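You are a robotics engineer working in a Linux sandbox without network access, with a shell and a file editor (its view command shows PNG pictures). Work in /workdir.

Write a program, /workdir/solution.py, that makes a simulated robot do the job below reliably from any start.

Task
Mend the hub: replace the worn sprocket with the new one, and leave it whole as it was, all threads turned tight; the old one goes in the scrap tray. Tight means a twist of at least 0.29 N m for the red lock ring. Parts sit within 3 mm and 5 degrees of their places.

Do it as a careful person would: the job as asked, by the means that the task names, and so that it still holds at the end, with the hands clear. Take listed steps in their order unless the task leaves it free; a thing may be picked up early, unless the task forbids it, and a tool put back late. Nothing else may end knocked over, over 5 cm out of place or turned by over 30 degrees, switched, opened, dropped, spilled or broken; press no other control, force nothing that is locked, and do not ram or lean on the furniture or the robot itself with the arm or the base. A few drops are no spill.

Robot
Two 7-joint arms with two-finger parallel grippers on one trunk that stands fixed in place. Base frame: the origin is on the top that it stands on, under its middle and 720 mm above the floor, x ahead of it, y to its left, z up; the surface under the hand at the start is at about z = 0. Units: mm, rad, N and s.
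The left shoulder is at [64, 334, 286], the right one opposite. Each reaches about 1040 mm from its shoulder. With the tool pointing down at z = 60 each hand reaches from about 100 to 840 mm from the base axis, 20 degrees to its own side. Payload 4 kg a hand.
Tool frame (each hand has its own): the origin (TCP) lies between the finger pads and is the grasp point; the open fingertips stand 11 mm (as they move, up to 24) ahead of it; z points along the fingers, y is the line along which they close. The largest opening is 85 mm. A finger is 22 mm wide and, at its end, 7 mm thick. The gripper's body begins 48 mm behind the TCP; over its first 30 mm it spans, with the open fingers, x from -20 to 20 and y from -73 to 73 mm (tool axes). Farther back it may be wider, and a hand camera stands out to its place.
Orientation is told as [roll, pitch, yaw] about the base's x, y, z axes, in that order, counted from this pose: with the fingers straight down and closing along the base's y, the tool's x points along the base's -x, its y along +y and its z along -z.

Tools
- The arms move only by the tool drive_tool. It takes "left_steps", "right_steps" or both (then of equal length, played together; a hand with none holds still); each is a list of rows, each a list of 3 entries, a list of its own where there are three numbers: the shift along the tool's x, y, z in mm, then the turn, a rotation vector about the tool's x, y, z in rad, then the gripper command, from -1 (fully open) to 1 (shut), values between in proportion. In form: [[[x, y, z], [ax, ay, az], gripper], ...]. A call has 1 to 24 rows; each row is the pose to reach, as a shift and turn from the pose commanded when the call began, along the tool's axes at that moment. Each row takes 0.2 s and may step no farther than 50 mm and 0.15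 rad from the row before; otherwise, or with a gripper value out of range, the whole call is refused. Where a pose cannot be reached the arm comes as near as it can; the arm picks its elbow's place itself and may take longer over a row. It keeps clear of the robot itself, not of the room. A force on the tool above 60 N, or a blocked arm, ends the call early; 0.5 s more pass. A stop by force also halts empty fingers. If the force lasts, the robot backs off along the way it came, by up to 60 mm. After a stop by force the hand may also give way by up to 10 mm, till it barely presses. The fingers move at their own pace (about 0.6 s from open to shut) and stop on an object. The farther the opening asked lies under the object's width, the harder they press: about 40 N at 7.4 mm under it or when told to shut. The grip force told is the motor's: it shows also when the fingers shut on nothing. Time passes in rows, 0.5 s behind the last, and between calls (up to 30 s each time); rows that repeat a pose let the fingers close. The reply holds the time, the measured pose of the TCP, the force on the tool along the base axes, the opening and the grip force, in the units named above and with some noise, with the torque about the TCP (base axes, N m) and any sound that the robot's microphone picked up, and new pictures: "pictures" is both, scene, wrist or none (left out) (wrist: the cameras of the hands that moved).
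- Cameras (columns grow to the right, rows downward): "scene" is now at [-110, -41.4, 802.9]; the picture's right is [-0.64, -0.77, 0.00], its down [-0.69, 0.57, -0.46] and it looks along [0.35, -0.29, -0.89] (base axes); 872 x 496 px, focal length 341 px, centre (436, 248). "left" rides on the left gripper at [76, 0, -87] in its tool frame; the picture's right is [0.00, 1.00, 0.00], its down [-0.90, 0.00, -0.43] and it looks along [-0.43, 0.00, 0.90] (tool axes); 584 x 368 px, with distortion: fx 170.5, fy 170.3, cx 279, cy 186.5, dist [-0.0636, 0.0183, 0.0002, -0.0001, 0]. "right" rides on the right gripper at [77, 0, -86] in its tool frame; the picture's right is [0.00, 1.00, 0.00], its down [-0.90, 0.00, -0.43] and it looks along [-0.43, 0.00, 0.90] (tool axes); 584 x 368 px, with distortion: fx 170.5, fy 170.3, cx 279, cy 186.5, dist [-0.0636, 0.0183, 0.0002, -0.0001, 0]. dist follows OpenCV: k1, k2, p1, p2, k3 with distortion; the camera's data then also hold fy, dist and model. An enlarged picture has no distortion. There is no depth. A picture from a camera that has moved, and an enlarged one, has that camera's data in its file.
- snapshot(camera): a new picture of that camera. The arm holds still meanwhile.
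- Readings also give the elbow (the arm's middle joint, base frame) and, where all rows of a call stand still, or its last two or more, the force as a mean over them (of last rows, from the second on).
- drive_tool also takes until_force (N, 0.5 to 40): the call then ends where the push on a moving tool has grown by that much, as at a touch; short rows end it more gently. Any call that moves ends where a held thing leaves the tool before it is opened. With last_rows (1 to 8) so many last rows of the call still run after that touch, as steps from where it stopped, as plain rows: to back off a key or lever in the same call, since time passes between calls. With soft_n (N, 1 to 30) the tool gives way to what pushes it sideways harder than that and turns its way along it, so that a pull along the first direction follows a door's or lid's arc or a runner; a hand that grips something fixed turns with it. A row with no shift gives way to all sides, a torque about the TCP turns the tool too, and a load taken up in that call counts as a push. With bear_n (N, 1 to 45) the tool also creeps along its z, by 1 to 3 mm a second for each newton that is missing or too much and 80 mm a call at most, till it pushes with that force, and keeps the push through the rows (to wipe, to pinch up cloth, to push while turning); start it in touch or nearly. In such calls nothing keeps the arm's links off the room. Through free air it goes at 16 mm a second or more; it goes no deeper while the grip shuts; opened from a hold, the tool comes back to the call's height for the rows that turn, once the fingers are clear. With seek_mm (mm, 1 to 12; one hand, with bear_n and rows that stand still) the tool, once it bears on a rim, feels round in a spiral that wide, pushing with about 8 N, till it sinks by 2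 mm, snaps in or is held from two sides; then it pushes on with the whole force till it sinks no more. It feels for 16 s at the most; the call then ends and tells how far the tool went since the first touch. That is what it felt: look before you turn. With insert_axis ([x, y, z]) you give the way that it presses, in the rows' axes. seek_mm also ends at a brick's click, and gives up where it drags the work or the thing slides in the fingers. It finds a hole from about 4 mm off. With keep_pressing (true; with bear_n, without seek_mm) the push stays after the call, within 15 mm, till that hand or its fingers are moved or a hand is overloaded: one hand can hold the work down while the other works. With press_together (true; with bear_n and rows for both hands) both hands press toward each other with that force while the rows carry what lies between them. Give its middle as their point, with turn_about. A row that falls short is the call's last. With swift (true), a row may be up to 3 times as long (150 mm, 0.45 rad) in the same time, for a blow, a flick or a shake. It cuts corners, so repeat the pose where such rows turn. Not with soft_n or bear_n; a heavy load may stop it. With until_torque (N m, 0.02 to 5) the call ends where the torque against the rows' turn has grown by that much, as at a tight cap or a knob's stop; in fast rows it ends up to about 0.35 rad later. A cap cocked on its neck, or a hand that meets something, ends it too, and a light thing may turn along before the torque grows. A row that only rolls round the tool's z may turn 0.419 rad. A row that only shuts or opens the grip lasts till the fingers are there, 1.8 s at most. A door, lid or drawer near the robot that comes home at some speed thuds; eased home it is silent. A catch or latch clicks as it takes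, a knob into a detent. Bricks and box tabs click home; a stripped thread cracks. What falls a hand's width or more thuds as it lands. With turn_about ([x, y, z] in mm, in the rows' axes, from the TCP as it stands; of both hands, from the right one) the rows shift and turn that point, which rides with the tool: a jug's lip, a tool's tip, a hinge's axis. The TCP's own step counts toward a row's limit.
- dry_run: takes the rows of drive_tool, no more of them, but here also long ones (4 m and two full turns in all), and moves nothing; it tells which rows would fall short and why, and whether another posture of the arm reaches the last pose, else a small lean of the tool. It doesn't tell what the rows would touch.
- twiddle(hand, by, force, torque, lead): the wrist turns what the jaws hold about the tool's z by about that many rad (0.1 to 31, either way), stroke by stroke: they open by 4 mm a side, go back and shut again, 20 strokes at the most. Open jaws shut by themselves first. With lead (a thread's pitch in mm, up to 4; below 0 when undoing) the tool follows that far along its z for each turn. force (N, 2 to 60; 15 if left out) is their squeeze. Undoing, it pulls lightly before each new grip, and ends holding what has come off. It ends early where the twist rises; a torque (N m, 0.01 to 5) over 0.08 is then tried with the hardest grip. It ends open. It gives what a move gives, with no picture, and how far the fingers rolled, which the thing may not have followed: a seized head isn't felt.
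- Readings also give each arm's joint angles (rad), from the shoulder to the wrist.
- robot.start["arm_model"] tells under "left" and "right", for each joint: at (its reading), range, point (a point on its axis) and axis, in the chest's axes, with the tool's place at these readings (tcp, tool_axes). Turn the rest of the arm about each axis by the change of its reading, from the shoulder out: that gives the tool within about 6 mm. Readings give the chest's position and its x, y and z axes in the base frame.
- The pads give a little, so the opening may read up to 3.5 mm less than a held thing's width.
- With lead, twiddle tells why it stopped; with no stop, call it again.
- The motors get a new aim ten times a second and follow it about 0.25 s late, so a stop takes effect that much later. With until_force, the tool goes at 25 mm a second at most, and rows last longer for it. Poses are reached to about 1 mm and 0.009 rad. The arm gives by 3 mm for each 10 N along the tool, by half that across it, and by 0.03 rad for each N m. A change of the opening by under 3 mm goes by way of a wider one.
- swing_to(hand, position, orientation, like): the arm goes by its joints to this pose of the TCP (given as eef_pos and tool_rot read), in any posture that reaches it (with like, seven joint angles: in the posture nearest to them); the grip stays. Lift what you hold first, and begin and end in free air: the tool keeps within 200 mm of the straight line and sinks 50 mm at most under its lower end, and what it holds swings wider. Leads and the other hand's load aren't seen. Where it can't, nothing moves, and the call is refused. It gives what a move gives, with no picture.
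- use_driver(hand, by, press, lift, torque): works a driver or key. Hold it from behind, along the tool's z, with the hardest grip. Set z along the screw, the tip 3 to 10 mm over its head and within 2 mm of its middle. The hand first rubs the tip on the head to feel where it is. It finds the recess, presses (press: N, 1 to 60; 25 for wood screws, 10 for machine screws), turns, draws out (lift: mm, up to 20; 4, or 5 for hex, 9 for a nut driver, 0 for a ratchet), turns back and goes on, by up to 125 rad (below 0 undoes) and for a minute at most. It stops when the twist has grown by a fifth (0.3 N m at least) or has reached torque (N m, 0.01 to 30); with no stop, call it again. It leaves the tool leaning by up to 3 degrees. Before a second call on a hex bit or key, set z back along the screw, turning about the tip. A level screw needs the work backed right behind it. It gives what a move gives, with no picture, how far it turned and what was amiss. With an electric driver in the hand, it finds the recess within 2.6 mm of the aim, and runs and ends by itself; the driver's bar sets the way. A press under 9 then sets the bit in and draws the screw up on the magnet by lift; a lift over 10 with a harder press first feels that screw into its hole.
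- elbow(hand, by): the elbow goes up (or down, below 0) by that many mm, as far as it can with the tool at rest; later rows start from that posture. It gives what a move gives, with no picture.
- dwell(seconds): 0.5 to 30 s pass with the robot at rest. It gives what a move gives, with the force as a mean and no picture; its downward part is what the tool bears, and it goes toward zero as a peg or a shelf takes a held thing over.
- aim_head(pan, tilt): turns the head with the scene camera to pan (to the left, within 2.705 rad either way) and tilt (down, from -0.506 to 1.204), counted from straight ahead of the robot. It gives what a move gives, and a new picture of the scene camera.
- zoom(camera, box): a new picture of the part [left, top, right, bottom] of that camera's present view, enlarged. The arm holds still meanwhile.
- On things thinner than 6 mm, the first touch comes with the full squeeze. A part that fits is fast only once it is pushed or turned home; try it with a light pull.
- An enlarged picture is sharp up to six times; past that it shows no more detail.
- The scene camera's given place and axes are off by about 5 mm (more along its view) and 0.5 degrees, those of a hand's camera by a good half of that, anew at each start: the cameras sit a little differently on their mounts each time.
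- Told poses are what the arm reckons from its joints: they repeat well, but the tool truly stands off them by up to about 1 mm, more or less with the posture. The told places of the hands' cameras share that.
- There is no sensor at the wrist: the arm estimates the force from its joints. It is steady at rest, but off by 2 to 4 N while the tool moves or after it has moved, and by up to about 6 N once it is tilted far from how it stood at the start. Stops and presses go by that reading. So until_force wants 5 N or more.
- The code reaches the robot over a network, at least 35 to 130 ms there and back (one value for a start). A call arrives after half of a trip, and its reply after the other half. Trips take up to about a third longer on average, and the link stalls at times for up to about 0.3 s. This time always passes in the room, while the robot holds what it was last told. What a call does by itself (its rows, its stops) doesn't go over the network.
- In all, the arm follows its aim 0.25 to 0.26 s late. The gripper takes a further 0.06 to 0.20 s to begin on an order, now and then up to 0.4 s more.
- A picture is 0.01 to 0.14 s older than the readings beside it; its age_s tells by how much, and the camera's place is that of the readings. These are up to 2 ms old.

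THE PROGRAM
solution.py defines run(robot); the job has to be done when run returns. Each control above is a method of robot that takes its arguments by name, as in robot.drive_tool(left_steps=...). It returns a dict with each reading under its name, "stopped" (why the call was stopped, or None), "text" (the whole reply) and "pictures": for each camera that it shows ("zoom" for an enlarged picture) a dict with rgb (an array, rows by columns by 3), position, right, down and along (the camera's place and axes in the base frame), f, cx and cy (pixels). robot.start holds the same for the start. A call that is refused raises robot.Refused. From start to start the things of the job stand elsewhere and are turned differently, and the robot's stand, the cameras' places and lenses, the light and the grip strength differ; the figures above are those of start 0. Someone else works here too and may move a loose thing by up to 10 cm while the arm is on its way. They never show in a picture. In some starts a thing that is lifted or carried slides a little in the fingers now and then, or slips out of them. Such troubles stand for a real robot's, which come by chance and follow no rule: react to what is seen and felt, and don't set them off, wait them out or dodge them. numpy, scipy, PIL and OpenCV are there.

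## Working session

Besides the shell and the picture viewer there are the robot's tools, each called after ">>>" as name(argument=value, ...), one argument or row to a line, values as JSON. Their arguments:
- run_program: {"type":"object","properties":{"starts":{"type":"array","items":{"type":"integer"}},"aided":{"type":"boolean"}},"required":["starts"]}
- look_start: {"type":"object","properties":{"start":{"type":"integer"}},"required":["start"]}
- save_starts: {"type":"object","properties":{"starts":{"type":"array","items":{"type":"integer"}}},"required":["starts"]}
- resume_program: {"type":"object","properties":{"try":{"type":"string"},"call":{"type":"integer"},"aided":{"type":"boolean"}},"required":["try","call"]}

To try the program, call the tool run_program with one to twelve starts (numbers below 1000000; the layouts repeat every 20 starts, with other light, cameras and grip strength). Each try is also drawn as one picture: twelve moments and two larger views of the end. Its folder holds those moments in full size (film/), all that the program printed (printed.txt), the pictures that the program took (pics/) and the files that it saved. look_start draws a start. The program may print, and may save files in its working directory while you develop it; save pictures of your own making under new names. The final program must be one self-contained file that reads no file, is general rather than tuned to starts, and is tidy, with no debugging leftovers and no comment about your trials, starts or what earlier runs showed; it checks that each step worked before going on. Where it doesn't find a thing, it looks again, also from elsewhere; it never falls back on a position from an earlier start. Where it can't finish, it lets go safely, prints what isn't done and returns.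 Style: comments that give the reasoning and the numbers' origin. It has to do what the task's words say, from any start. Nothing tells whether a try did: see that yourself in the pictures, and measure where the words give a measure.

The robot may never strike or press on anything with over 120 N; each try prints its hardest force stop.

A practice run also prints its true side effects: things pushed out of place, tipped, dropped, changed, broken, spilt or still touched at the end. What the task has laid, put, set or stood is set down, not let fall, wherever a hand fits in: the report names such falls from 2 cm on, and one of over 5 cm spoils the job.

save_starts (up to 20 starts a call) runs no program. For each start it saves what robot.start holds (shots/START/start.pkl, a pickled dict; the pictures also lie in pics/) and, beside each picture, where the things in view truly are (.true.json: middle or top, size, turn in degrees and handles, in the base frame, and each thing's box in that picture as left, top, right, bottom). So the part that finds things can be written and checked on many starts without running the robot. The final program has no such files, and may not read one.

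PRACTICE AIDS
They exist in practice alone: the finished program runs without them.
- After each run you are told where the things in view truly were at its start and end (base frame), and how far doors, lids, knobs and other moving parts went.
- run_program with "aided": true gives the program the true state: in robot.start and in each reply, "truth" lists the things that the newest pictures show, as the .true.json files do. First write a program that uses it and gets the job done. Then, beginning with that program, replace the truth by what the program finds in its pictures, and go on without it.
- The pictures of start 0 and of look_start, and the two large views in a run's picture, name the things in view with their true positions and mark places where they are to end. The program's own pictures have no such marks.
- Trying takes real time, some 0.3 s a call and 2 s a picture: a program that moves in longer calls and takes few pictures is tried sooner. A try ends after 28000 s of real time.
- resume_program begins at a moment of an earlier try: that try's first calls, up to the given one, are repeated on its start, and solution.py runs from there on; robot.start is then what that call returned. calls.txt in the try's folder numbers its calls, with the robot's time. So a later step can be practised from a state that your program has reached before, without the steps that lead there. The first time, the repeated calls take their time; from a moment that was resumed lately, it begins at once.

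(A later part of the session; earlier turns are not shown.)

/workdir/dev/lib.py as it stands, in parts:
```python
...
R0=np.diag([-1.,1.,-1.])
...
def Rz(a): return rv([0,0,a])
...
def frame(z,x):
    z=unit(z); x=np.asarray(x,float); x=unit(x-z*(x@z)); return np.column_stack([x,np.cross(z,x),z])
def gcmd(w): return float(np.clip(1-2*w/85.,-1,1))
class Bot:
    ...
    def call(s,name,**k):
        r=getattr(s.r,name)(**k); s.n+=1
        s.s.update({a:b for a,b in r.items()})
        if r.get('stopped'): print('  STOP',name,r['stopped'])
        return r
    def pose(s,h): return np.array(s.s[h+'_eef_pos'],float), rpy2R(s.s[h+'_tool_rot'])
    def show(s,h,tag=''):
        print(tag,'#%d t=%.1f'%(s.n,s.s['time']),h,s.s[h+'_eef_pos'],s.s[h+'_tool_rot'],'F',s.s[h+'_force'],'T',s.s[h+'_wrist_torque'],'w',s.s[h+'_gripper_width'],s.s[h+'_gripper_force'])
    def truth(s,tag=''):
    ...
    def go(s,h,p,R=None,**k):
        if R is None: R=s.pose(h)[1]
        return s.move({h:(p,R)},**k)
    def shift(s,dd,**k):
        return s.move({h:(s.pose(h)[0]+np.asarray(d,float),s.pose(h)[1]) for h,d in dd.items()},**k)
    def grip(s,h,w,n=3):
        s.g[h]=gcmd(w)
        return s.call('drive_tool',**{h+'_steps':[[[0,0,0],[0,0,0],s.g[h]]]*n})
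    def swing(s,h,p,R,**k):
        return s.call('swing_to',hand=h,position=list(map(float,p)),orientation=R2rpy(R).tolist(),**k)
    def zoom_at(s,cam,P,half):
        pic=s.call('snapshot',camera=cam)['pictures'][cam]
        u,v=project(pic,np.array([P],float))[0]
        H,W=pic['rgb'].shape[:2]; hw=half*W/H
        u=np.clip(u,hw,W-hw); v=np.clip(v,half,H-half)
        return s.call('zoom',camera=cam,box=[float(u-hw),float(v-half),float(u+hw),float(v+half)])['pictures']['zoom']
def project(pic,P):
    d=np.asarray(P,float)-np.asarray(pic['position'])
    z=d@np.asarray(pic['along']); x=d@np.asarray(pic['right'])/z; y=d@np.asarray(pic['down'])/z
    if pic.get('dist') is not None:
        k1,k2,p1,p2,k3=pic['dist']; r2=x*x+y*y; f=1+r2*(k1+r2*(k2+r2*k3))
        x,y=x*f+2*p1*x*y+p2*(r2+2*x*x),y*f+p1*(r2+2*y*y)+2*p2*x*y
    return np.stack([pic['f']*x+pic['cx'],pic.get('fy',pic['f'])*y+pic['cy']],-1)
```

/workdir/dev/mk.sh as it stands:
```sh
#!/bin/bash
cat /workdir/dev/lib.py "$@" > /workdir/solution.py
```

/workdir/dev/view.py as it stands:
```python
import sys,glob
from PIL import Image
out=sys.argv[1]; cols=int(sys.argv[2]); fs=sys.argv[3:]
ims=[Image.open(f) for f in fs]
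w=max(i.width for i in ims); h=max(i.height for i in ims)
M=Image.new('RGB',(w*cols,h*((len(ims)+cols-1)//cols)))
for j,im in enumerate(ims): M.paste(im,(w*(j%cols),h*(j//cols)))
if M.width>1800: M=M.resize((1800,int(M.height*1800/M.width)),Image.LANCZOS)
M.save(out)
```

View /tmp/a.png

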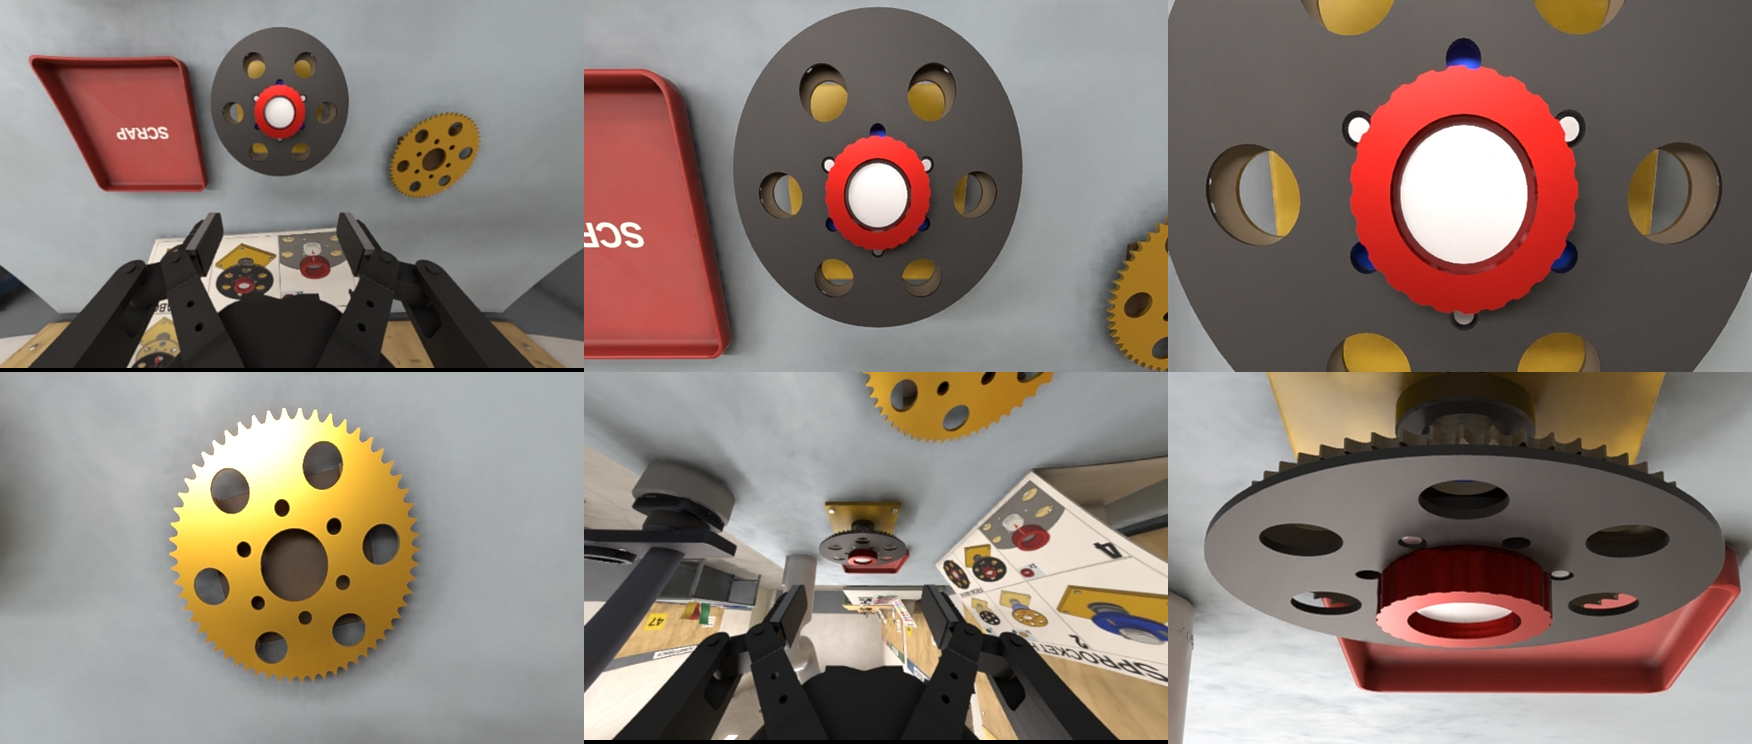

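```bash
cd /workdir; cat > dev/u.py <<'EOF'
import json,sys
sys.path.insert(0,'/workdir/dev')
from lib import *
from PIL import Image
def load(f):
    p=json.load(open(f.replace('.png','.json'))); p['rgb']=np.array(Image.open(f).convert('RGB'))
    for k in('position','right','down','along'): p[k]=np.array(p[k])
    return p
def rect(pic,c,z,half,res):
    a=np.arange(-half,half+1e-6,res); X,Y=np.meshgrid(a,a)
    P=np.stack([c[0]+X,c[1]-Y,np.full_like(X,z)],-1)
    uv=project(pic,P).astype(np.float32)
    return cv2.remap(pic['rgb'],uv[...,0]-.5,uv[...,1]-.5,cv2.INTER_CUBIC)
EOF
cd dev; python3 -c "
from u import *
a=rect(load('../runs/003_start15/pics/003_zoom.png'),(260,-100),71,88,0.2)
b=rect(load('../runs/003_start15/pics/009_zoom.png'),(332,159),23,88,0.2)
Image.fromarray(np.hstack([a,b])).save('/tmp/a.png')
hsv=cv2.cvtColor(b,cv2.COLOR_RGB2HSV)
m=((b[...,0].astype(int)-b[...,2]>50)|(b[...,0]>235)).astype(np.uint8)
cs,_=cv2.findContours(m,cv2.RETR_LIST,cv2.CHAIN_APPROX_NONE)
for c in cs:
    if cv2.contourArea(c)>300:
        (x,y),(A,B),_=cv2.fitEllipse(c); x=(x-440)*.2;y=-(y-440)*.2
        print(round(x,1),round(y,1),round(A*.2,1),round(B*.2,1),round(np.hypot(x,y),1),round(np.degrees(np.arctan2(y,x)),1))
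"
```

```text
12.2 -48.5 20.2 20.8 50.0 -75.9
-8.3 -27.7 7.4 7.5 28.9 -106.6
-37.3 -33.3 20.3 20.7 49.9 -138.2
21.4 -20.9 7.6 7.7 30.0 -44.3
49.6 -13.4 20.3 21.0 51.4 -15.2
-28.9 -5.2 6.8 7.5 29.3 -169.7
30.4 8.2 7.5 7.8 31.5 15.2
0.6 1.5 38.7 38.8 1.6 66.7
-48.3 16.5 20.2 20.4 51.0 161.2
-20.0 23.9 7.5 7.7 31.2 129.9
9.7 30.7 7.5 7.7 32.1 72.5
38.3 36.2 20.6 20.9 52.7 43.4
-10.6 51.5 20.5 21.1 52.6 101.6
0.6 1.5 141.2 141.5 1.6 67.1
```

View /tmp/a.png

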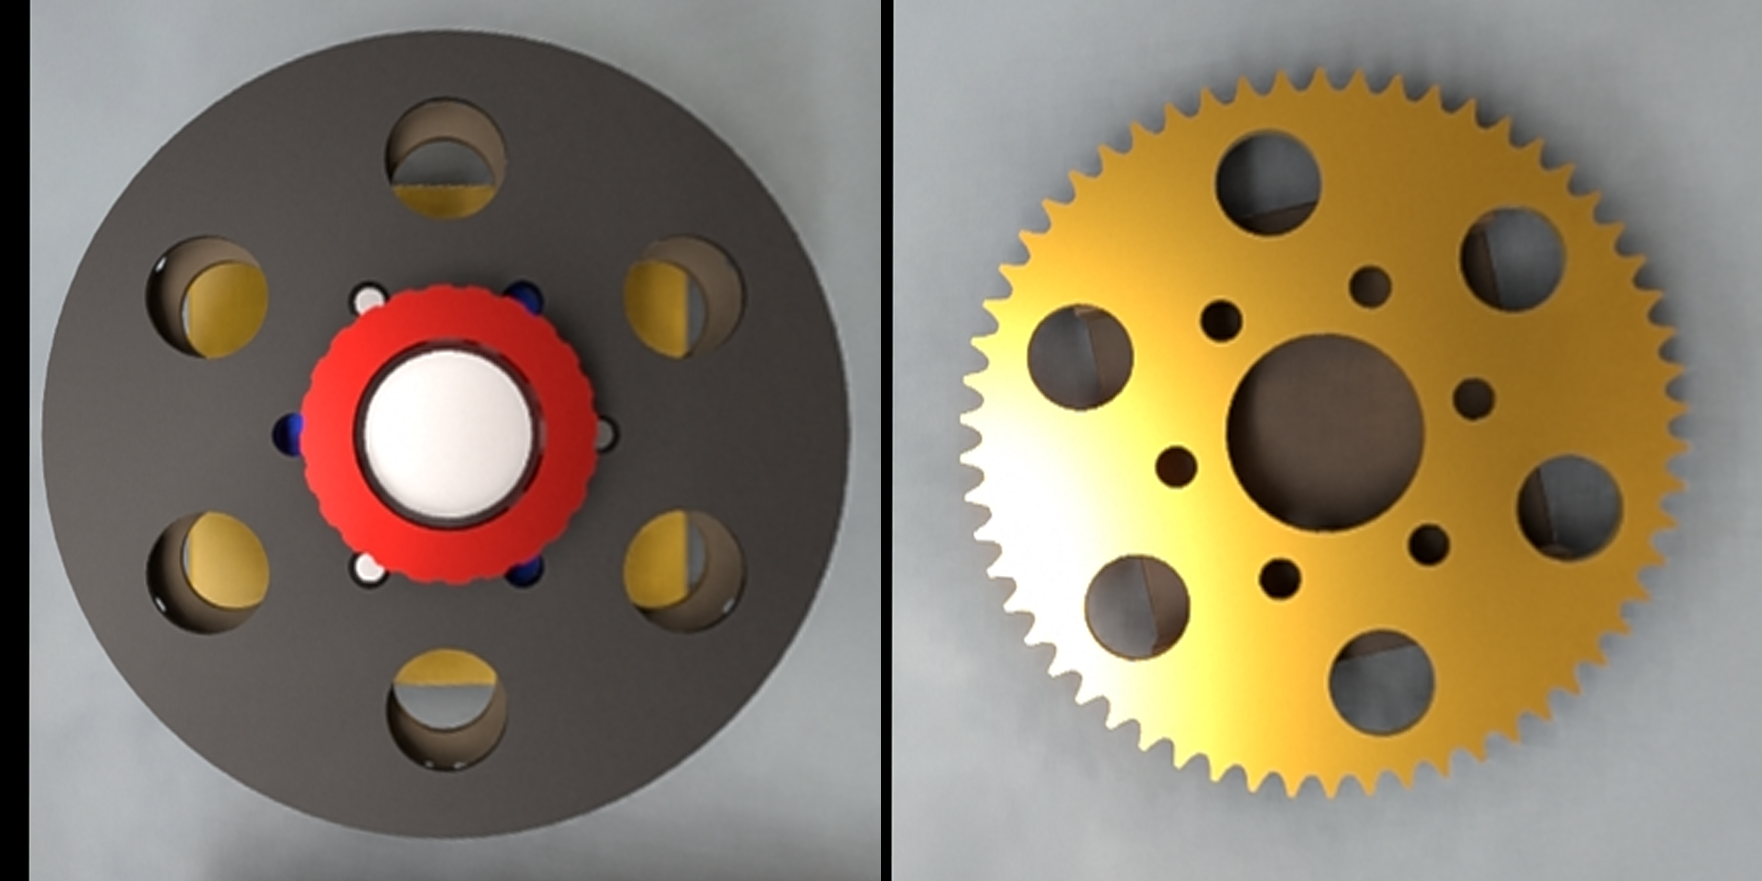

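```bash
cd /workdir/dev; cat >> lib.py <<'EOF'
def tip(w): return 11+math.sqrt(57.5**2-(w/2-5.5)**2)-44
def dirv(deg): return np.array([math.cos(math.radians(deg)),math.sin(math.radians(deg)),0])
Z=np.array([0,0,1.])
EOF
cat > e2.py <<'EOF'
def run(robot):
    b=Bot(robot); h='left'
    C=np.array([332,159,0.])
    d=dirv(-17); a=math.radians(45)
    R=frame(d*math.sin(a)-Z*math.cos(a),Z-d*0.01)
    def tcp(corner,w): return corner-R[:,2]*tip(w)+R[:,0]*11
    b.g[h]=gcmd(76)
    b.swing(h,tcp(C-d*25.8+Z*120,76),R); b.show(h)
    b.go(h,tcp(C-d*25.8+Z*60,76),R); b.show(h)
    # flat probe
    b.go(h,tcp(C+Z*30,76),R); b.go(h,tcp(C+Z*30,76),R); b.show(h)
    b.go(h,tcp(C+Z*10,76),R,step=2,until_force=6); b.show(h)
    print('flat corner z',(b.pose(h)[0]+R[:,2]*tip(76)-R[:,0]*11))
    b.go(h,tcp(C-d*25.8+Z*40,76),R); b.go(h,tcp(C-d*25.8+Z*30,76),R); b.show(h)
    b.go(h,tcp(C-d*25.8+Z*10,76),R,step=2,until_force=6); b.show(h)
    print('hole corner z',(b.pose(h)[0]+R[:,2]*tip(76)-R[:,0]*11))
    b.zoom_at(h,C+Z*23,80)
    b.go(h,tcp(C-d*25.8+Z*18.5,71),R); b.show(h)
    b.grip(h,0,5); b.show(h)
    b.zoom_at(h,C+Z*23,80)
    b.truth()
    b.shift({h:[0,0,40]},step=5); b.show(h); b.truth()
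    b.zoom_at(h,C+Z*63,80)
    for i in range(3):
        b.call('dwell',seconds=10); b.show(h); b.truth()
    b.shift({h:[0,0,-38]},step=5); b.show(h); b.truth()
    b.grip(h,76); b.shift({h:[0,0,60]}); b.truth()
EOF
./mk.sh e2.py
```

```text
(no output)
```

>>> run_program(
  starts=[15],
  aided=true,
)

```text
start 15: the program crashed; ended at 0 s after 1 calls; force stops 0; side effects: none; picture: runs/004_start15/film.png
truly, at the start (base frame, mm): new sprocket middle [332.0, 159.0, 21.0], turned -77.0 degrees; black chain guard middle [260.0, -100.0, 67.0], turned -90.0 degrees; red lock ring middle [260.0, -100.0, 79.0], turned -90.0 degrees; worn sprocket middle [260.0, -100.0, 60.0], turned -90.0 degrees; scrap tray top [290.0, -330.0, 4.0], turned -90.0 degrees; leaflet middle [599.0, -163.0, 133.0], turned -85.0 degrees; sprocket rest middle [332.0, 159.0, 10.0], turned -77.0 degrees; scrap tray middle [290.0, -330.0, 13.0], turned -90.0 degrees
truly, at the end (base frame, mm): new sprocket middle [332.0, 159.0, 21.0], turned -77.0 degrees; black chain guard middle [260.0, -100.0, 67.0], turned -90.0 degrees; red lock ring middle [260.0, -100.0, 79.0], turned -90.0 degrees; worn sprocket middle [260.0, -100.0, 60.0], turned -90.0 degrees; scrap tray top [290.0, -330.0, 4.0], turned -90.0 degrees; leaflet middle [599.0, -163.0, 133.0], turned -85.0 degrees; sprocket rest middle [332.0, 159.0, 10.0], turned -77.0 degrees; scrap tray middle [290.0, -330.0, 13.0], turned -90.0 degrees
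Traceback (most recent call last):
  File "solution.py", line 84, in run
    b.swing(h,tcp(C-d*25.8+Z*120,76),R); b.show(h)
    ~~~~~~~^^^^^^^^^^^^^^^^^^^^^^^^^^^^
  File "solution.py", line 60, in swing
    return s.call('swing_to',hand=h,position=list(map(float,p)),orientation=R2rpy(R).tolist(),**k)
           ~~~~~~^^^^^^^^^^^^^^^^^^^^^^^^^^^^^^^^^^^^^^^^^^^^^^^^^^^^^^^^^^^^^^^^^^^^^^^^^^^^^^^^^
  File "solution.py", line 19, in call
    r=getattr(s.r,name)(**k); s.n+=1
Refused: it found no way there; nothing moved
```

```bash
cd /workdir/dev; sed -i "s/h='left'/h='right'/; s/dirv(-17)/dirv(43)/; s/    b.g\[h\]=gcmd(76)/    b.go('left',[330,420,330]); b.g[h]=gcmd(76); b.go(h,[400,-100,330])/" e2.py; ./mk.sh e2.py
```

```text
(no output)
```

>>> run_program(
  starts=[15],
  aided=true,
)

```text
start 15: the program ran to its end; ended at 67 s after 32 calls; force stops 0; side effects: none; picture: runs/005_start15/film.png
truly, at the start (base frame, mm): new sprocket middle [332.0, 159.0, 21.0], turned -77.0 degrees; black chain guard middle [260.0, -100.0, 67.0], turned -90.0 degrees; red lock ring middle [260.0, -100.0, 79.0], turned -90.0 degrees; worn sprocket middle [260.0, -100.0, 60.0], turned -90.0 degrees; scrap tray top [290.0, -330.0, 4.0], turned -90.0 degrees; leaflet middle [599.0, -163.0, 133.0], turned -85.0 degrees; sprocket rest middle [332.0, 159.0, 10.0], turned -77.0 degrees; scrap tray middle [290.0, -330.0, 13.0], turned -90.0 degrees
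truly, at the end (base frame, mm): new sprocket middle [331.0, 159.0, 21.0], turned -77.0 degrees; black chain guard middle [260.0, -100.0, 67.0], turned -90.0 degrees; red lock ring middle [260.0, -100.0, 79.0], turned -90.0 degrees; worn sprocket middle [260.0, -100.0, 60.0], turned -90.0 degrees; scrap tray top [290.0, -330.0, 4.0], turned -90.0 degrees; sprocket rest middle [332.0, 159.0, 10.0], turned -77.0 degrees; leaflet middle [599.0, -163.0, 133.0], turned -85.0 degrees
 [-0.41, 0.06, -0.42] w 68.0 28.0
 truth [('new sprocket', [331.0, 159.0, 21.0], -77.0, 0), ('black chain guard', [260.0, -100.0, 67.0], -90.0, 0), ('red lock ring', [260.0, -100.0, 79.0], -90.0, 0), ('worn sprocket', [260.0, -100.0, 60.0], -90.0, 0), ('sprocket rest', [332.0, 159.0, 9.0], -77.0, 0)]
 #18 t=30.8 right [309.9, 138.6, 77.4] [0.004, 0.782, -2.384] F [-2.9, 2.7, 1.3] T [-0.48, -0.16, -0.54] w 68.0 28.3
 truth [('new sprocket', [331.0, 158.0, 59.0], -77.0, 1), ('black chain guard', [260.0, -100.0, 67.0], -90.0, 0), ('red lock ring', [260.0, -100.0, 79.0], -90.0, 0), ('worn sprocket', [260.0, -100.0, 60.0], -90.0, 0), ('sprocket rest', [332.0, 159.0, 10.0], -77.0, 0)]
 #22 t=41.5 right [310.0, 138.6, 77.1] [0.004, 0.782, -2.384] F [-2.9, 2.5, 2.1] T [-0.51, -0.13, -0.49] w 68.0 29.1
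 truth [('new sprocket', [331.0, 158.0, 59.0], -77.0, 2), ('black chain guard', [260.0, -100.0, 67.0], -90.0, 0), ('red lock ring', [260.0, -100.0, 79.0], -90.0, 0), ('worn sprocket', [260.0, -100.0, 60.0], -90.0, 0), ('sprocket rest', [332.0, 159.0, 10.0], -77.0, 0)]
 #24 t=52.1 right [310.0, 138.6, 77.1] [0.004, 0.782, -2.384] F [-3.2, 2.7, 1.8] T [-0.51, -0.17, -0.51] w 68.0 27.8
 truth [('new sprocket', [331.0, 158.0, 59.0], -77.0, 2), ('black chain guard', [260.0, -100.0, 67.0], -90.0, 0), ('red lock ring', [260.0, -100.0, 79.0], -90.0, 0), ('worn sprocket', [260.0, -100.0, 60.0], -90.0, 0), ('sprocket rest', [332.0, 159.0, 10.0], -77.0, 0)]
 #26 t=62.8 right [310.0, 138.6, 77.1] [0.004, 0.782, -2.384] F [-3.5, 2.2, 1.6] T [-0.45, -0.23, -0.46] w 68.0 28.4
 truth [('new sprocket', [331.0, 158.0, 59.0], -77.0, 2), ('black chain guard', [260.0, -100.0, 67.0], -90.0, 0), ('red lock ring', [260.0, -100.0, 79.0], -90.0, 0), ('worn sprocket', [260.0, -100.0, 60.0], -90.0, 0), ('sprocket rest', [332.0, 159.0, 10.0], -77.0, 0)]
 #28 t=65.0 right [310.6, 139.2, 40.3] [0.004, 0.786, -2.385] F [-1.9, 2.5, 4.4] T [-0.55, 0.04, -0.21] w 68.0 28.8
 truth [('new sprocket', [332.0, 159.0, 22.0], -77.0, 1), ('black chain guard', [260.0, -100.0, 67.0], -90.0, 0), ('red lock ring', [260.0, -100.0, 79.0], -90.0, 0), ('worn sprocket', [260.0, -100.0, 60.0], -90.0, 0), ('sprocket rest', [332.0, 159.0, 10.0], -77.0, 0)]
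 truth [('new sprocket', [331.0, 159.0, 21.0], -77.0, 0), ('black chain guard', [260.0, -100.0, 67.0], -90.0, 0), ('red lock ring', [260.0, -100.0, 79.0], -90.0, 0), ('worn sprocket', [260.0, -100.0, 60.0], -90.0, 0), ('sprocket rest', [332.0, 159.0, 10.0], -77.0, 0)]
```

```bash
cd /workdir; head -12 runs/005_start15/printed.txt; P=runs/005_start15/pics; ls $P | grep png | tr '\n' ' '; python3 dev/view.py /tmp/a.png 3 $P/0*zoom.png
```

```text
 #3 t=16.1 right [311.4, 139.9, 138.0] [0.0, 0.787, -2.396] F [-1.9, 1.7, 3.7] T [-0.41, -0.02, -0.29] w 76.0 0.1
 #4 t=17.2 right [311.4, 139.7, 77.7] [0.0, 0.787, -2.389] F [-1.5, 2.3, 4.2] T [-0.49, 0.1, -0.15] w 76.4 0.0
 #6 t=18.9 right [330.2, 157.0, 48.6] [0.0, 0.787, -2.388] F [-1.9, 1.9, 2.4] T [-0.3, -0.1, -0.35] w 76.4 0.0
  STOP drive_tool stopped in row 7 (right hand): the force on the tool changed by as much as was asked; the commanded pose now lies on the row's line, as far along as the tool got
 #7 t=20.9 right [330.0, 158.0, 40.5] [0.0, 0.782, -2.395] F [-1.8, 2.2, 4.3] T [-0.48, 0.1, -0.23] w 76.4 0.1
flat corner z [331.78 159.66  22.52]
 #9 t=22.6 right [311.4, 139.5, 47.1] [-0.003, 0.787, -2.391] F [0.1, 2.9, 4.1] T [-0.6, 0.27, -0.19] w 76.0 0.0
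  STOP drive_tool stopped in row 10 (right hand): the force on the tool changed by as much as was asked; the commanded pose now lies on the row's line, as far along as the tool got
 #10 t=25.4 right [311.8, 140.7, 31.3] [-0.005, 0.787, -2.4] F [-2.2, 2.4, 5.7] T [-0.45, 0.14, -0.24] w 76.4 1.0
hole corner z [313.58 142.36  13.32]
 #13 t=26.3 right [309.9, 138.8, 37.2] [0.002, 0.78, -2.386] F [-1.4, 2.4, 2.7] T [-0.41, 0.09, -0.39] w 76.0 0.1
 #14 t=28.3 right [310.3, 138.8, 38.4] [0.003, 0.784, -2.386] F [-1.6, 1.5, 5.5] T [-0.41, 0.06, -0.42] w 68.0 28.0
000_left.png 000_right.png 000_scene.png 014_right.png 015_zoom.png 019_right.png 020_zoom.png 021_scene.png 023_scene.png 024_right.png 025_zoom.png 028_scene.png 031_scene.png 034_scene.png 036_scene.png 039_scene.png 
```

View /tmp/a.png

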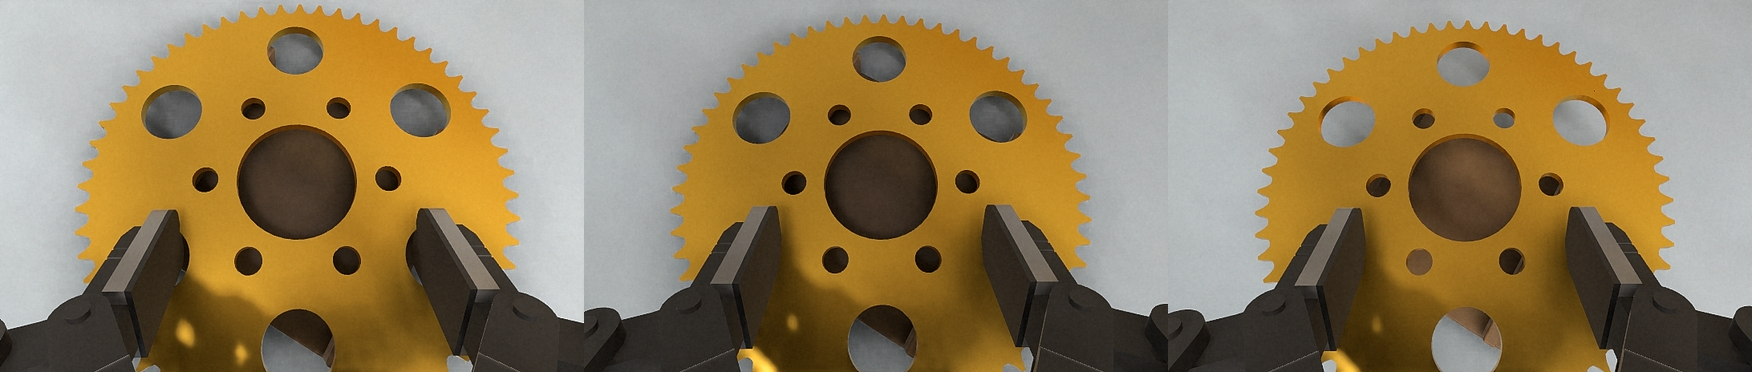

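```bash
cd /workdir/dev; cat > e3.py <<'EOF'
def short(r): print('   >>', [l for l in r['text'].split('\n') if not l.startswith(('left_','right_','chest','head','time'))], [k for k in r if not k.startswith(('left_','right_','chest','head','time'))])
def run(robot):
    b=Bot(robot); h='left'
    H=np.array([260,-100,0.])
    R=frame([0,0,-1],[-1,0,0])
    b.go(h,H+Z*150,R); b.go(h,H+Z*94,R); b.go(h,H+Z*94,R); b.show(h)
    b.grip(h,66); b.show(h)
    b.zoom_at(h,H+Z*80,70)
    for i in range(3):
        r=b.call('twiddle',hand=h,by=-6.28,force=30,lead=-1.5); b.show(h); short(r); t=b.truth()
        b.zoom_at(h,H+Z*80,70)
    for i in range(3):
        if b.s[h+'_gripper_force']>5: break
        r=b.call('twiddle',hand=h,by=-12.56,force=30,lead=-1.5); b.show(h); short(r); t=b.truth()
        b.zoom_at(h,H+Z*80,70)
    print(r['truth'])
    b.g[h]=1.
    b.shift({h:[0,0,40]},step=5,until_force=10); b.show(h); b.truth()
    b.zoom_at(h,H+Z*80,70)
EOF
./mk.sh e3.py
```

```text
(no output)
```

>>> run_program(
  starts=[15],
  aided=true,
)

```text
start 15: the program ran to its end; ended at 281 s after 34 calls; force stops 0; side effects: none; picture: runs/006_start15/film.png
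truly, at the start (base frame, mm): new sprocket middle [332.0, 159.0, 21.0], turned -77.0 degrees; black chain guard middle [260.0, -100.0, 67.0], turned -90.0 degrees; red lock ring middle [260.0, -100.0, 79.0], turned -90.0 degrees; worn sprocket middle [260.0, -100.0, 60.0], turned -90.0 degrees; scrap tray top [290.0, -330.0, 4.0], turned -90.0 degrees; leaflet middle [599.0, -163.0, 133.0], turned -85.0 degrees; sprocket rest middle [332.0, 159.0, 10.0], turned -77.0 degrees; scrap tray middle [290.0, -330.0, 13.0], turned -90.0 degrees
truly, at the end (base frame, mm): new sprocket middle [332.0, 159.0, 21.0], turned -77.0 degrees; black chain guard middle [260.0, -100.0, 67.0], turned -90.0 degrees; red lock ring middle [260.0, -100.0, 85.0], turned 72.0 degrees; worn sprocket middle [260.0, -100.0, 60.0], turned -90.0 degrees; scrap tray top [290.0, -330.0, 4.0], turned -90.0 degrees; scrap tray middle [290.0, -330.0, 13.0], turned -90.0 degrees; leaflet middle [599.0, -163.0, 133.0], turned -85.0 degrees; sprocket rest middle [332.0, 159.0, 10.0], turned -77.0 degrees
.1
   >> ['fingers rolled: -2.915', 'strokes: 5', 'stopped: it turns too hard, or the strokes slip, at about 0.95 N m'] ['stopped', 'text', 'fingers rolled', 'strokes', 'truth', 'pictures']
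 truth [('new sprocket', [332.0, 159.0, 21.0], -77.0, 0), ('black chain guard', [260.0, -100.0, 67.0], -90.0, 0), ('red lock ring', [260.0, -100.0, 85.0], 54.0, 0), ('worn sprocket', [260.0, -100.0, 60.0], -90.0, 0), ('sprocket rest', [332.0, 159.0, 10.0], -77.0, 0)]
  STOP twiddle the grip shut on nothing
 #27 t=278.9 left [276.6, -131.5, 116.6] [-0.021, -0.021, -1.871] F [-0.5, -2.8, 2.4] T [0.38, 0.0, 0.01] w 0.0 20.3
   >> ['fingers rolled: -4.643', 'strokes: 6', 'stopped: the grip shut on nothing'] ['stopped', 'text', 'fingers rolled', 'strokes', 'truth', 'pictures']
 truth [('new sprocket', [332.0, 159.0, 21.0], -77.0, 0), ('black chain guard', [260.0, -100.0, 67.0], -90.0, 0), ('red lock ring', [260.0, -100.0, 86.0], 72.0, 3), ('worn sprocket', [260.0, -100.0, 60.0], -90.0, 0), ('sprocket rest', [332.0, 159.0, 10.0], -77.0, 0)]
[{'name': 'new sprocket', 'centre': [332.0, 159.0, 21.0], 'size': [147.0, 147.0, 4.0], 'yaw': -77.0, 'tilt': 0, 'foot_top_z': [19.0, 23.0]}, {'name': 'black chain guard', 'centre': [260.0, -100.0, 67.0], 'size': [164.0, 164.0, 9.0], 'yaw': -90.0, 'tilt': 0, 'foot_top_z': [62.0, 71.0]}, {'name': 'red lock ring', 'centre': [260.0, -100.0, 86.0], 'size': [56.0, 56.0, 16.0], 'yaw': 72.0, 'tilt': 3, 'foot_top_z': [76.0, 96.0]}, {'name': 'worn sprocket', 'centre': [260.0, -100.0, 60.0], 'size': [147.0, 147.0, 4.0], 'yaw': -90.0, 'tilt': 0, 'foot_top_z': [58.0, 62.0]}, {'name': 'scrap tray', 'top': [290.0, -330.0, 4.0], 'size': [188.0, 188.0], 'yaw': -90.0}, {'name': 'scrap tray', 'centre': [290.0, -330.0, 13.0], 'size': [200.0, 200.0, 25.0], 'yaw': -90.0, 'tilt': 0, 'foot_top_z': [0.0, 25.0]}, {'name': 'leaflet', 'centre': [599.0, -163.0, 133.0], 'size': [420.0, 193.0, 265.0], 'yaw': -85.0, 'tilt': 0, 'foot_top_z': [0.0, 265.0]}, {'name': 'sprocket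 rest', 'centre': [332.0, 159.0, 10.0], 'size': [100.0, 90.0, 19.0], 'yaw': -77.0, 'tilt': 0, 'foot_top_z': [0.0, 19.0]}]
 #31 t=281.3 left [276.5, -131.6, 156.4] [-0.019, -0.021, -1.871] F [1.1, -2.4, 0.6] T [0.34, 0.05, -0.2] w 0.0 20.5
 truth [('new sprocket', [332.0, 159.0, 21.0], -77.0, 0), ('black chain guard', [260.0, -100.0, 67.0], -90.0, 0), ('red lock ring', [260.0, -100.0, 85.0], 72.0, 0), ('worn sprocket', [260.0, -100.0, 60.0], -90.0, 0), ('sprocket rest', [332.0, 159.0, 10.0], -77.0, 0)]
```

```bash
cd /workdir; D=$(ls -d runs/* | tail -1); cut -c1-420 $D/printed.txt; cat $D/calls.txt | tail -5; python3 dev/view.py /tmp/a.png 3 $D/pics/0*zoom.png
```

```text
 #3 t=4.5 left [260.3, -100.3, 93.3] [0.0, 0.0, 0.0] F [1.5, -0.3, 1.5] T [0.04, 0.15, -0.12] w 85.2 0.1
 #4 t=5.9 left [260.3, -100.4, 93.3] [0.0, 0.0, 0.0] F [1.2, -0.1, 1.7] T [-0.01, 0.09, -0.13] w 66.4 0.0
 #7 t=42.7 left [260.0, -100.0, 94.5] [0.021, 0.002, 3.119] F [0.9, -1.4, 0.0] T [0.16, 0.09, -0.17] w 70.0 0.1
   >> ['fingers rolled: -6.283', 'strokes: 4'] ['stopped', 'text', 'fingers rolled', 'strokes', 'truth', 'pictures']
 truth [('new sprocket', [332.0, 159.0, 21.0], -77.0, 0), ('black chain guard', [260.0, -100.0, 67.0], -90.0, 0), ('red lock ring', [260.0, -100.0, 81.0], -90.0, 0), ('worn sprocket', [260.0, -100.0, 60.0], -90.0, 0), ('sprocket rest', [332.0, 159.0, 10.0], -77.0, 0)]
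 #11 t=82.4 left [259.5, -99.6, 96.7] [0.035, 0.0, 3.121] F [2.4, -1.4, -0.8] T [0.09, 0.28, -0.11] w 70.0 0.1
   >> ['fingers rolled: -6.283', 'strokes: 4'] ['stopped', 'text', 'fingers rolled', 'strokes', 'truth', 'pictures']
 truth [('new sprocket', [332.0, 159.0, 21.0], -77.0, 0), ('black chain guard', [260.0, -100.0, 67.0], -90.0, 0), ('red lock ring', [260.0, -100.0, 82.0], -90.0, 0), ('worn sprocket', [260.0, -100.0, 60.0], -90.0, 0), ('sprocket rest', [332.0, 159.0, 10.0], -77.0, 0)]
 #15 t=123.8 left [260.1, -99.6, 98.1] [0.028, 0.0, 3.12] F [0.3, -1.3, 0.5] T [0.21, -0.09, -0.07] w 70.0 0.1
   >> ['fingers rolled: -6.283', 'strokes: 4'] ['stopped', 'text', 'fingers rolled', 'strokes', 'truth', 'pictures']
 truth [('new sprocket', [332.0, 159.0, 21.0], -77.0, 0), ('black chain guard', [260.0, -100.0, 67.0], -90.0, 0), ('red lock ring', [260.0, -100.0, 84.0], -89.0, 0), ('worn sprocket', [260.0, -100.0, 60.0], -90.0, 0), ('sprocket rest', [332.0, 159.0, 10.0], -77.0, 0)]
  STOP twiddle it turns too hard, or the strokes slip, at about 0.87 N m
 #19 t=186.9 left [259.8, -100.0, 102.0] [0.023, -0.002, 2.971] F [0.6, -1.0, 0.0] T [0.23, -0.03, 0.06] w 70.0 0.0
   >> ['fingers rolled: -8.936', 'strokes: 6', 'stopped: it turns too hard, or the strokes slip, at about 0.87 N m'] ['stopped', 'text', 'fingers rolled', 'strokes', 'truth', 'pictures']
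 truth [('new sprocket', [332.0, 159.0, 21.0], -77.0, 0), ('black chain guard', [260.0, -100.0, 67.0], -90.0, 0), ('red lock ring', [260.0, -100.0, 85.0], 51.0, 0), ('worn sprocket', [260.0, -100.0, 60.0], -90.0, 0), ('sprocket rest', [332.0, 159.0, 10.0], -77.0, 0)]
  STOP twiddle it turns too hard, or the strokes slip, at about 0.95 N m
 #23 t=224.7 left [259.8, -99.8, 104.1] [0.017, -0.016, -2.864] F [-2.2, -2.0, 1.0] T [0.32, -0.36, 0.01] w 69.6 0.1
   >> ['fingers rolled: -2.915', 'strokes: 5', 'stopped: it turns too hard, or the strokes slip, at about 0.95 N m'] ['stopped', 'text', 'fingers rolled', 'strokes', 'truth', 'pictures']
 truth [('new sprocket', [332.0, 159.0, 21.0], -77.0, 0), ('black chain guard', [260.0, -100.0, 67.0], -90.0, 0), ('red lock ring', [260.0, -100.0, 85.0], 54.0, 0), ('worn sprocket', [260.0, -100.0, 60.0], -90.0, 0), ('sprocket rest', [332.0, 159.0, 10.0], -77.0, 0)]
  STOP twiddle the grip shut on nothing
 #27 t=278.9 left [276.6, -131.5, 116.6] [-0.021, -0.021, -1.871] F [-0.5, -2.8, 2.4] T [0.38, 0.0, 0.01] w 0.0 20.3
   >> ['fingers rolled: -4.643', 'strokes: 6', 'stopped: the grip shut on nothing'] ['stopped', 'text', 'fingers rolled', 'strokes', 'truth', 'pictures']
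 truth [('new sprocket', [332.0, 159.0, 21.0], -77.0, 0), ('black chain guard', [260.0, -100.0, 67.0], -90.0, 0), ('red lock ring', [260.0, -100.0, 86.0], 72.0, 3), ('worn sprocket', [260.0, -100.0, 60.0], -90.0, 0), ('sprocket rest', [332.0, 159.0, 10.0], -77.0, 0)]
[{'name': 'new sprocket', 'centre': [332.0, 159.0, 21.0], 'size': [147.0, 147.0, 4.0], 'yaw': -77.0, 'tilt': 0, 'foot_top_z': [19.0, 23.0]}, {'name': 'black chain guard', 'centre': [260.0, -100.0, 67.0], 'size': [164.0, 164.0, 9.0], 'yaw': -90.0, 'tilt': 0, 'foot_top_z': [62.0, 71.0]}, {'name': 'red lock ring', 'centre': [260.0, -100.0, 86.0], 'size': [56.0, 56.0, 16.0], 'yaw': 72.0, 'tilt': 3, 'foot_top_z': [76.0, 9
 #31 t=281.3 left [276.5, -131.6, 156.4] [-0.019, -0.021, -1.871] F [1.1, -2.4, 0.6] T [0.34, 0.05, -0.2] w 0.0 20.5
 truth [('new sprocket', [332.0, 159.0, 21.0], -77.0, 0), ('black chain guard', [260.0, -100.0, 67.0], -90.0, 0), ('red lock ring', [260.0, -100.0, 85.0], 72.0, 0), ('worn sprocket', [260.0, -100.0, 60.0], -90.0, 0), ('sprocket rest', [332.0, 159.0, 10.0], -77.0, 0)]
30 279.1 s zoom
31 281.3 s drive_tool
32 281.3 s snapshot
33 281.4 s snapshot
34 281.5 s zoom
```

View /tmp/a.png

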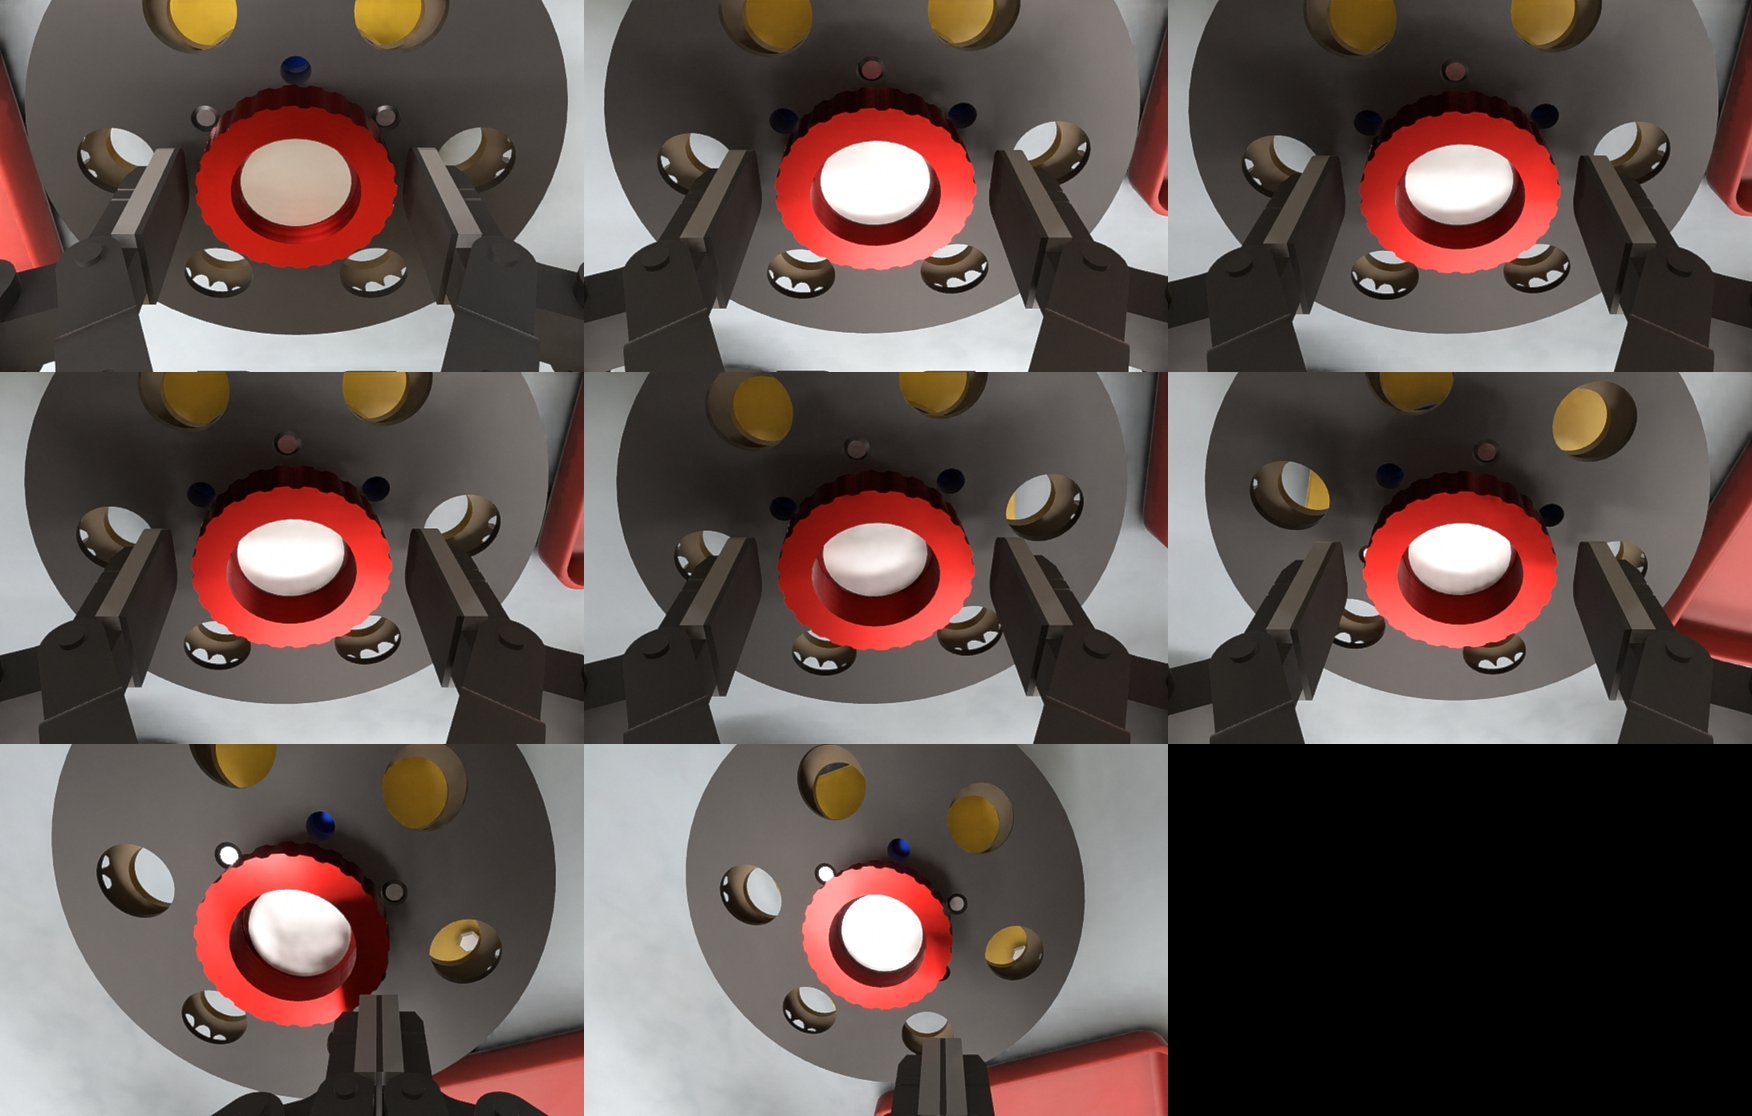

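```bash
cd /workdir/dev; cat >> lib.py <<'EOF'
def down(yaw): return Rz(yaw)@R0
def ring_truth(b):
    r=b.call('snapshot',camera='left'); print('    ',[(t['centre'],t['yaw'],t['tilt'],t['foot_top_z']) for t in r['truth'] if t['name']=='red lock ring'])
def roll(b,h,ang,dz=0,step=0.3,**k):
    n=int(math.ceil(abs(ang)/step))
    return b.call('drive_tool',**{h+'_steps':[[[0,0,dz*i/n],[0,0,ang*i/n],b.g[h]] for i in range(1,n+1)]},**k)
EOF
cat > e4.py <<'EOF'
def run(robot):
    b=Bot(robot); h='left'; b.g[h]=gcmd(70)
    H=np.array([260,-100,0.])
    print(b.s['left_joint angles'])
    b.go(h,H+Z*97.5,down(3.0));b.go(h,H+Z*97.5,down(0.0)); b.go(h,H+Z*97.5,down(-1.0)); b.go(h,H+Z*97.5,down(-1.0)); b.show(h)
    print(b.s['left_joint angles'])
    z=97.5
    for s in range(3):
        b.grip(h,49,4); b.show(h,'gripped')
        for i in range(4):
            r=roll(b,h,-0.9,-1.5*0.9/6.283,until_torque=0.5); z+=1.5*0.9/6.283; b.show(h); ring_truth(b)
        b.call('drive_tool',left_steps=[[[0,0,-1],[0,0,0],b.g[h]],[[0,0,-2],[0,0,0],b.g[h]],[[0,0,-3],[0,0,0],b.g[h]]]); b.show(h,'pull'); ring_truth(b)
        if b.pose(h)[0][2]>z+2: 
            b.shift({h:[0,0,30]},step=3); b.show(h); ring_truth(b); b.zoom_at(h,H+Z*80,70); break
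        b.call('drive_tool',left_steps=[[[0,0,3],[0,0,0],b.g[h]]]*2)
        b.grip(h,70); roll(b,h,3.6); b.go(h,H+Z*z,down(-1.0)); b.show(h)
EOF
./mk.sh e4.py
```

```text
(no output)
```

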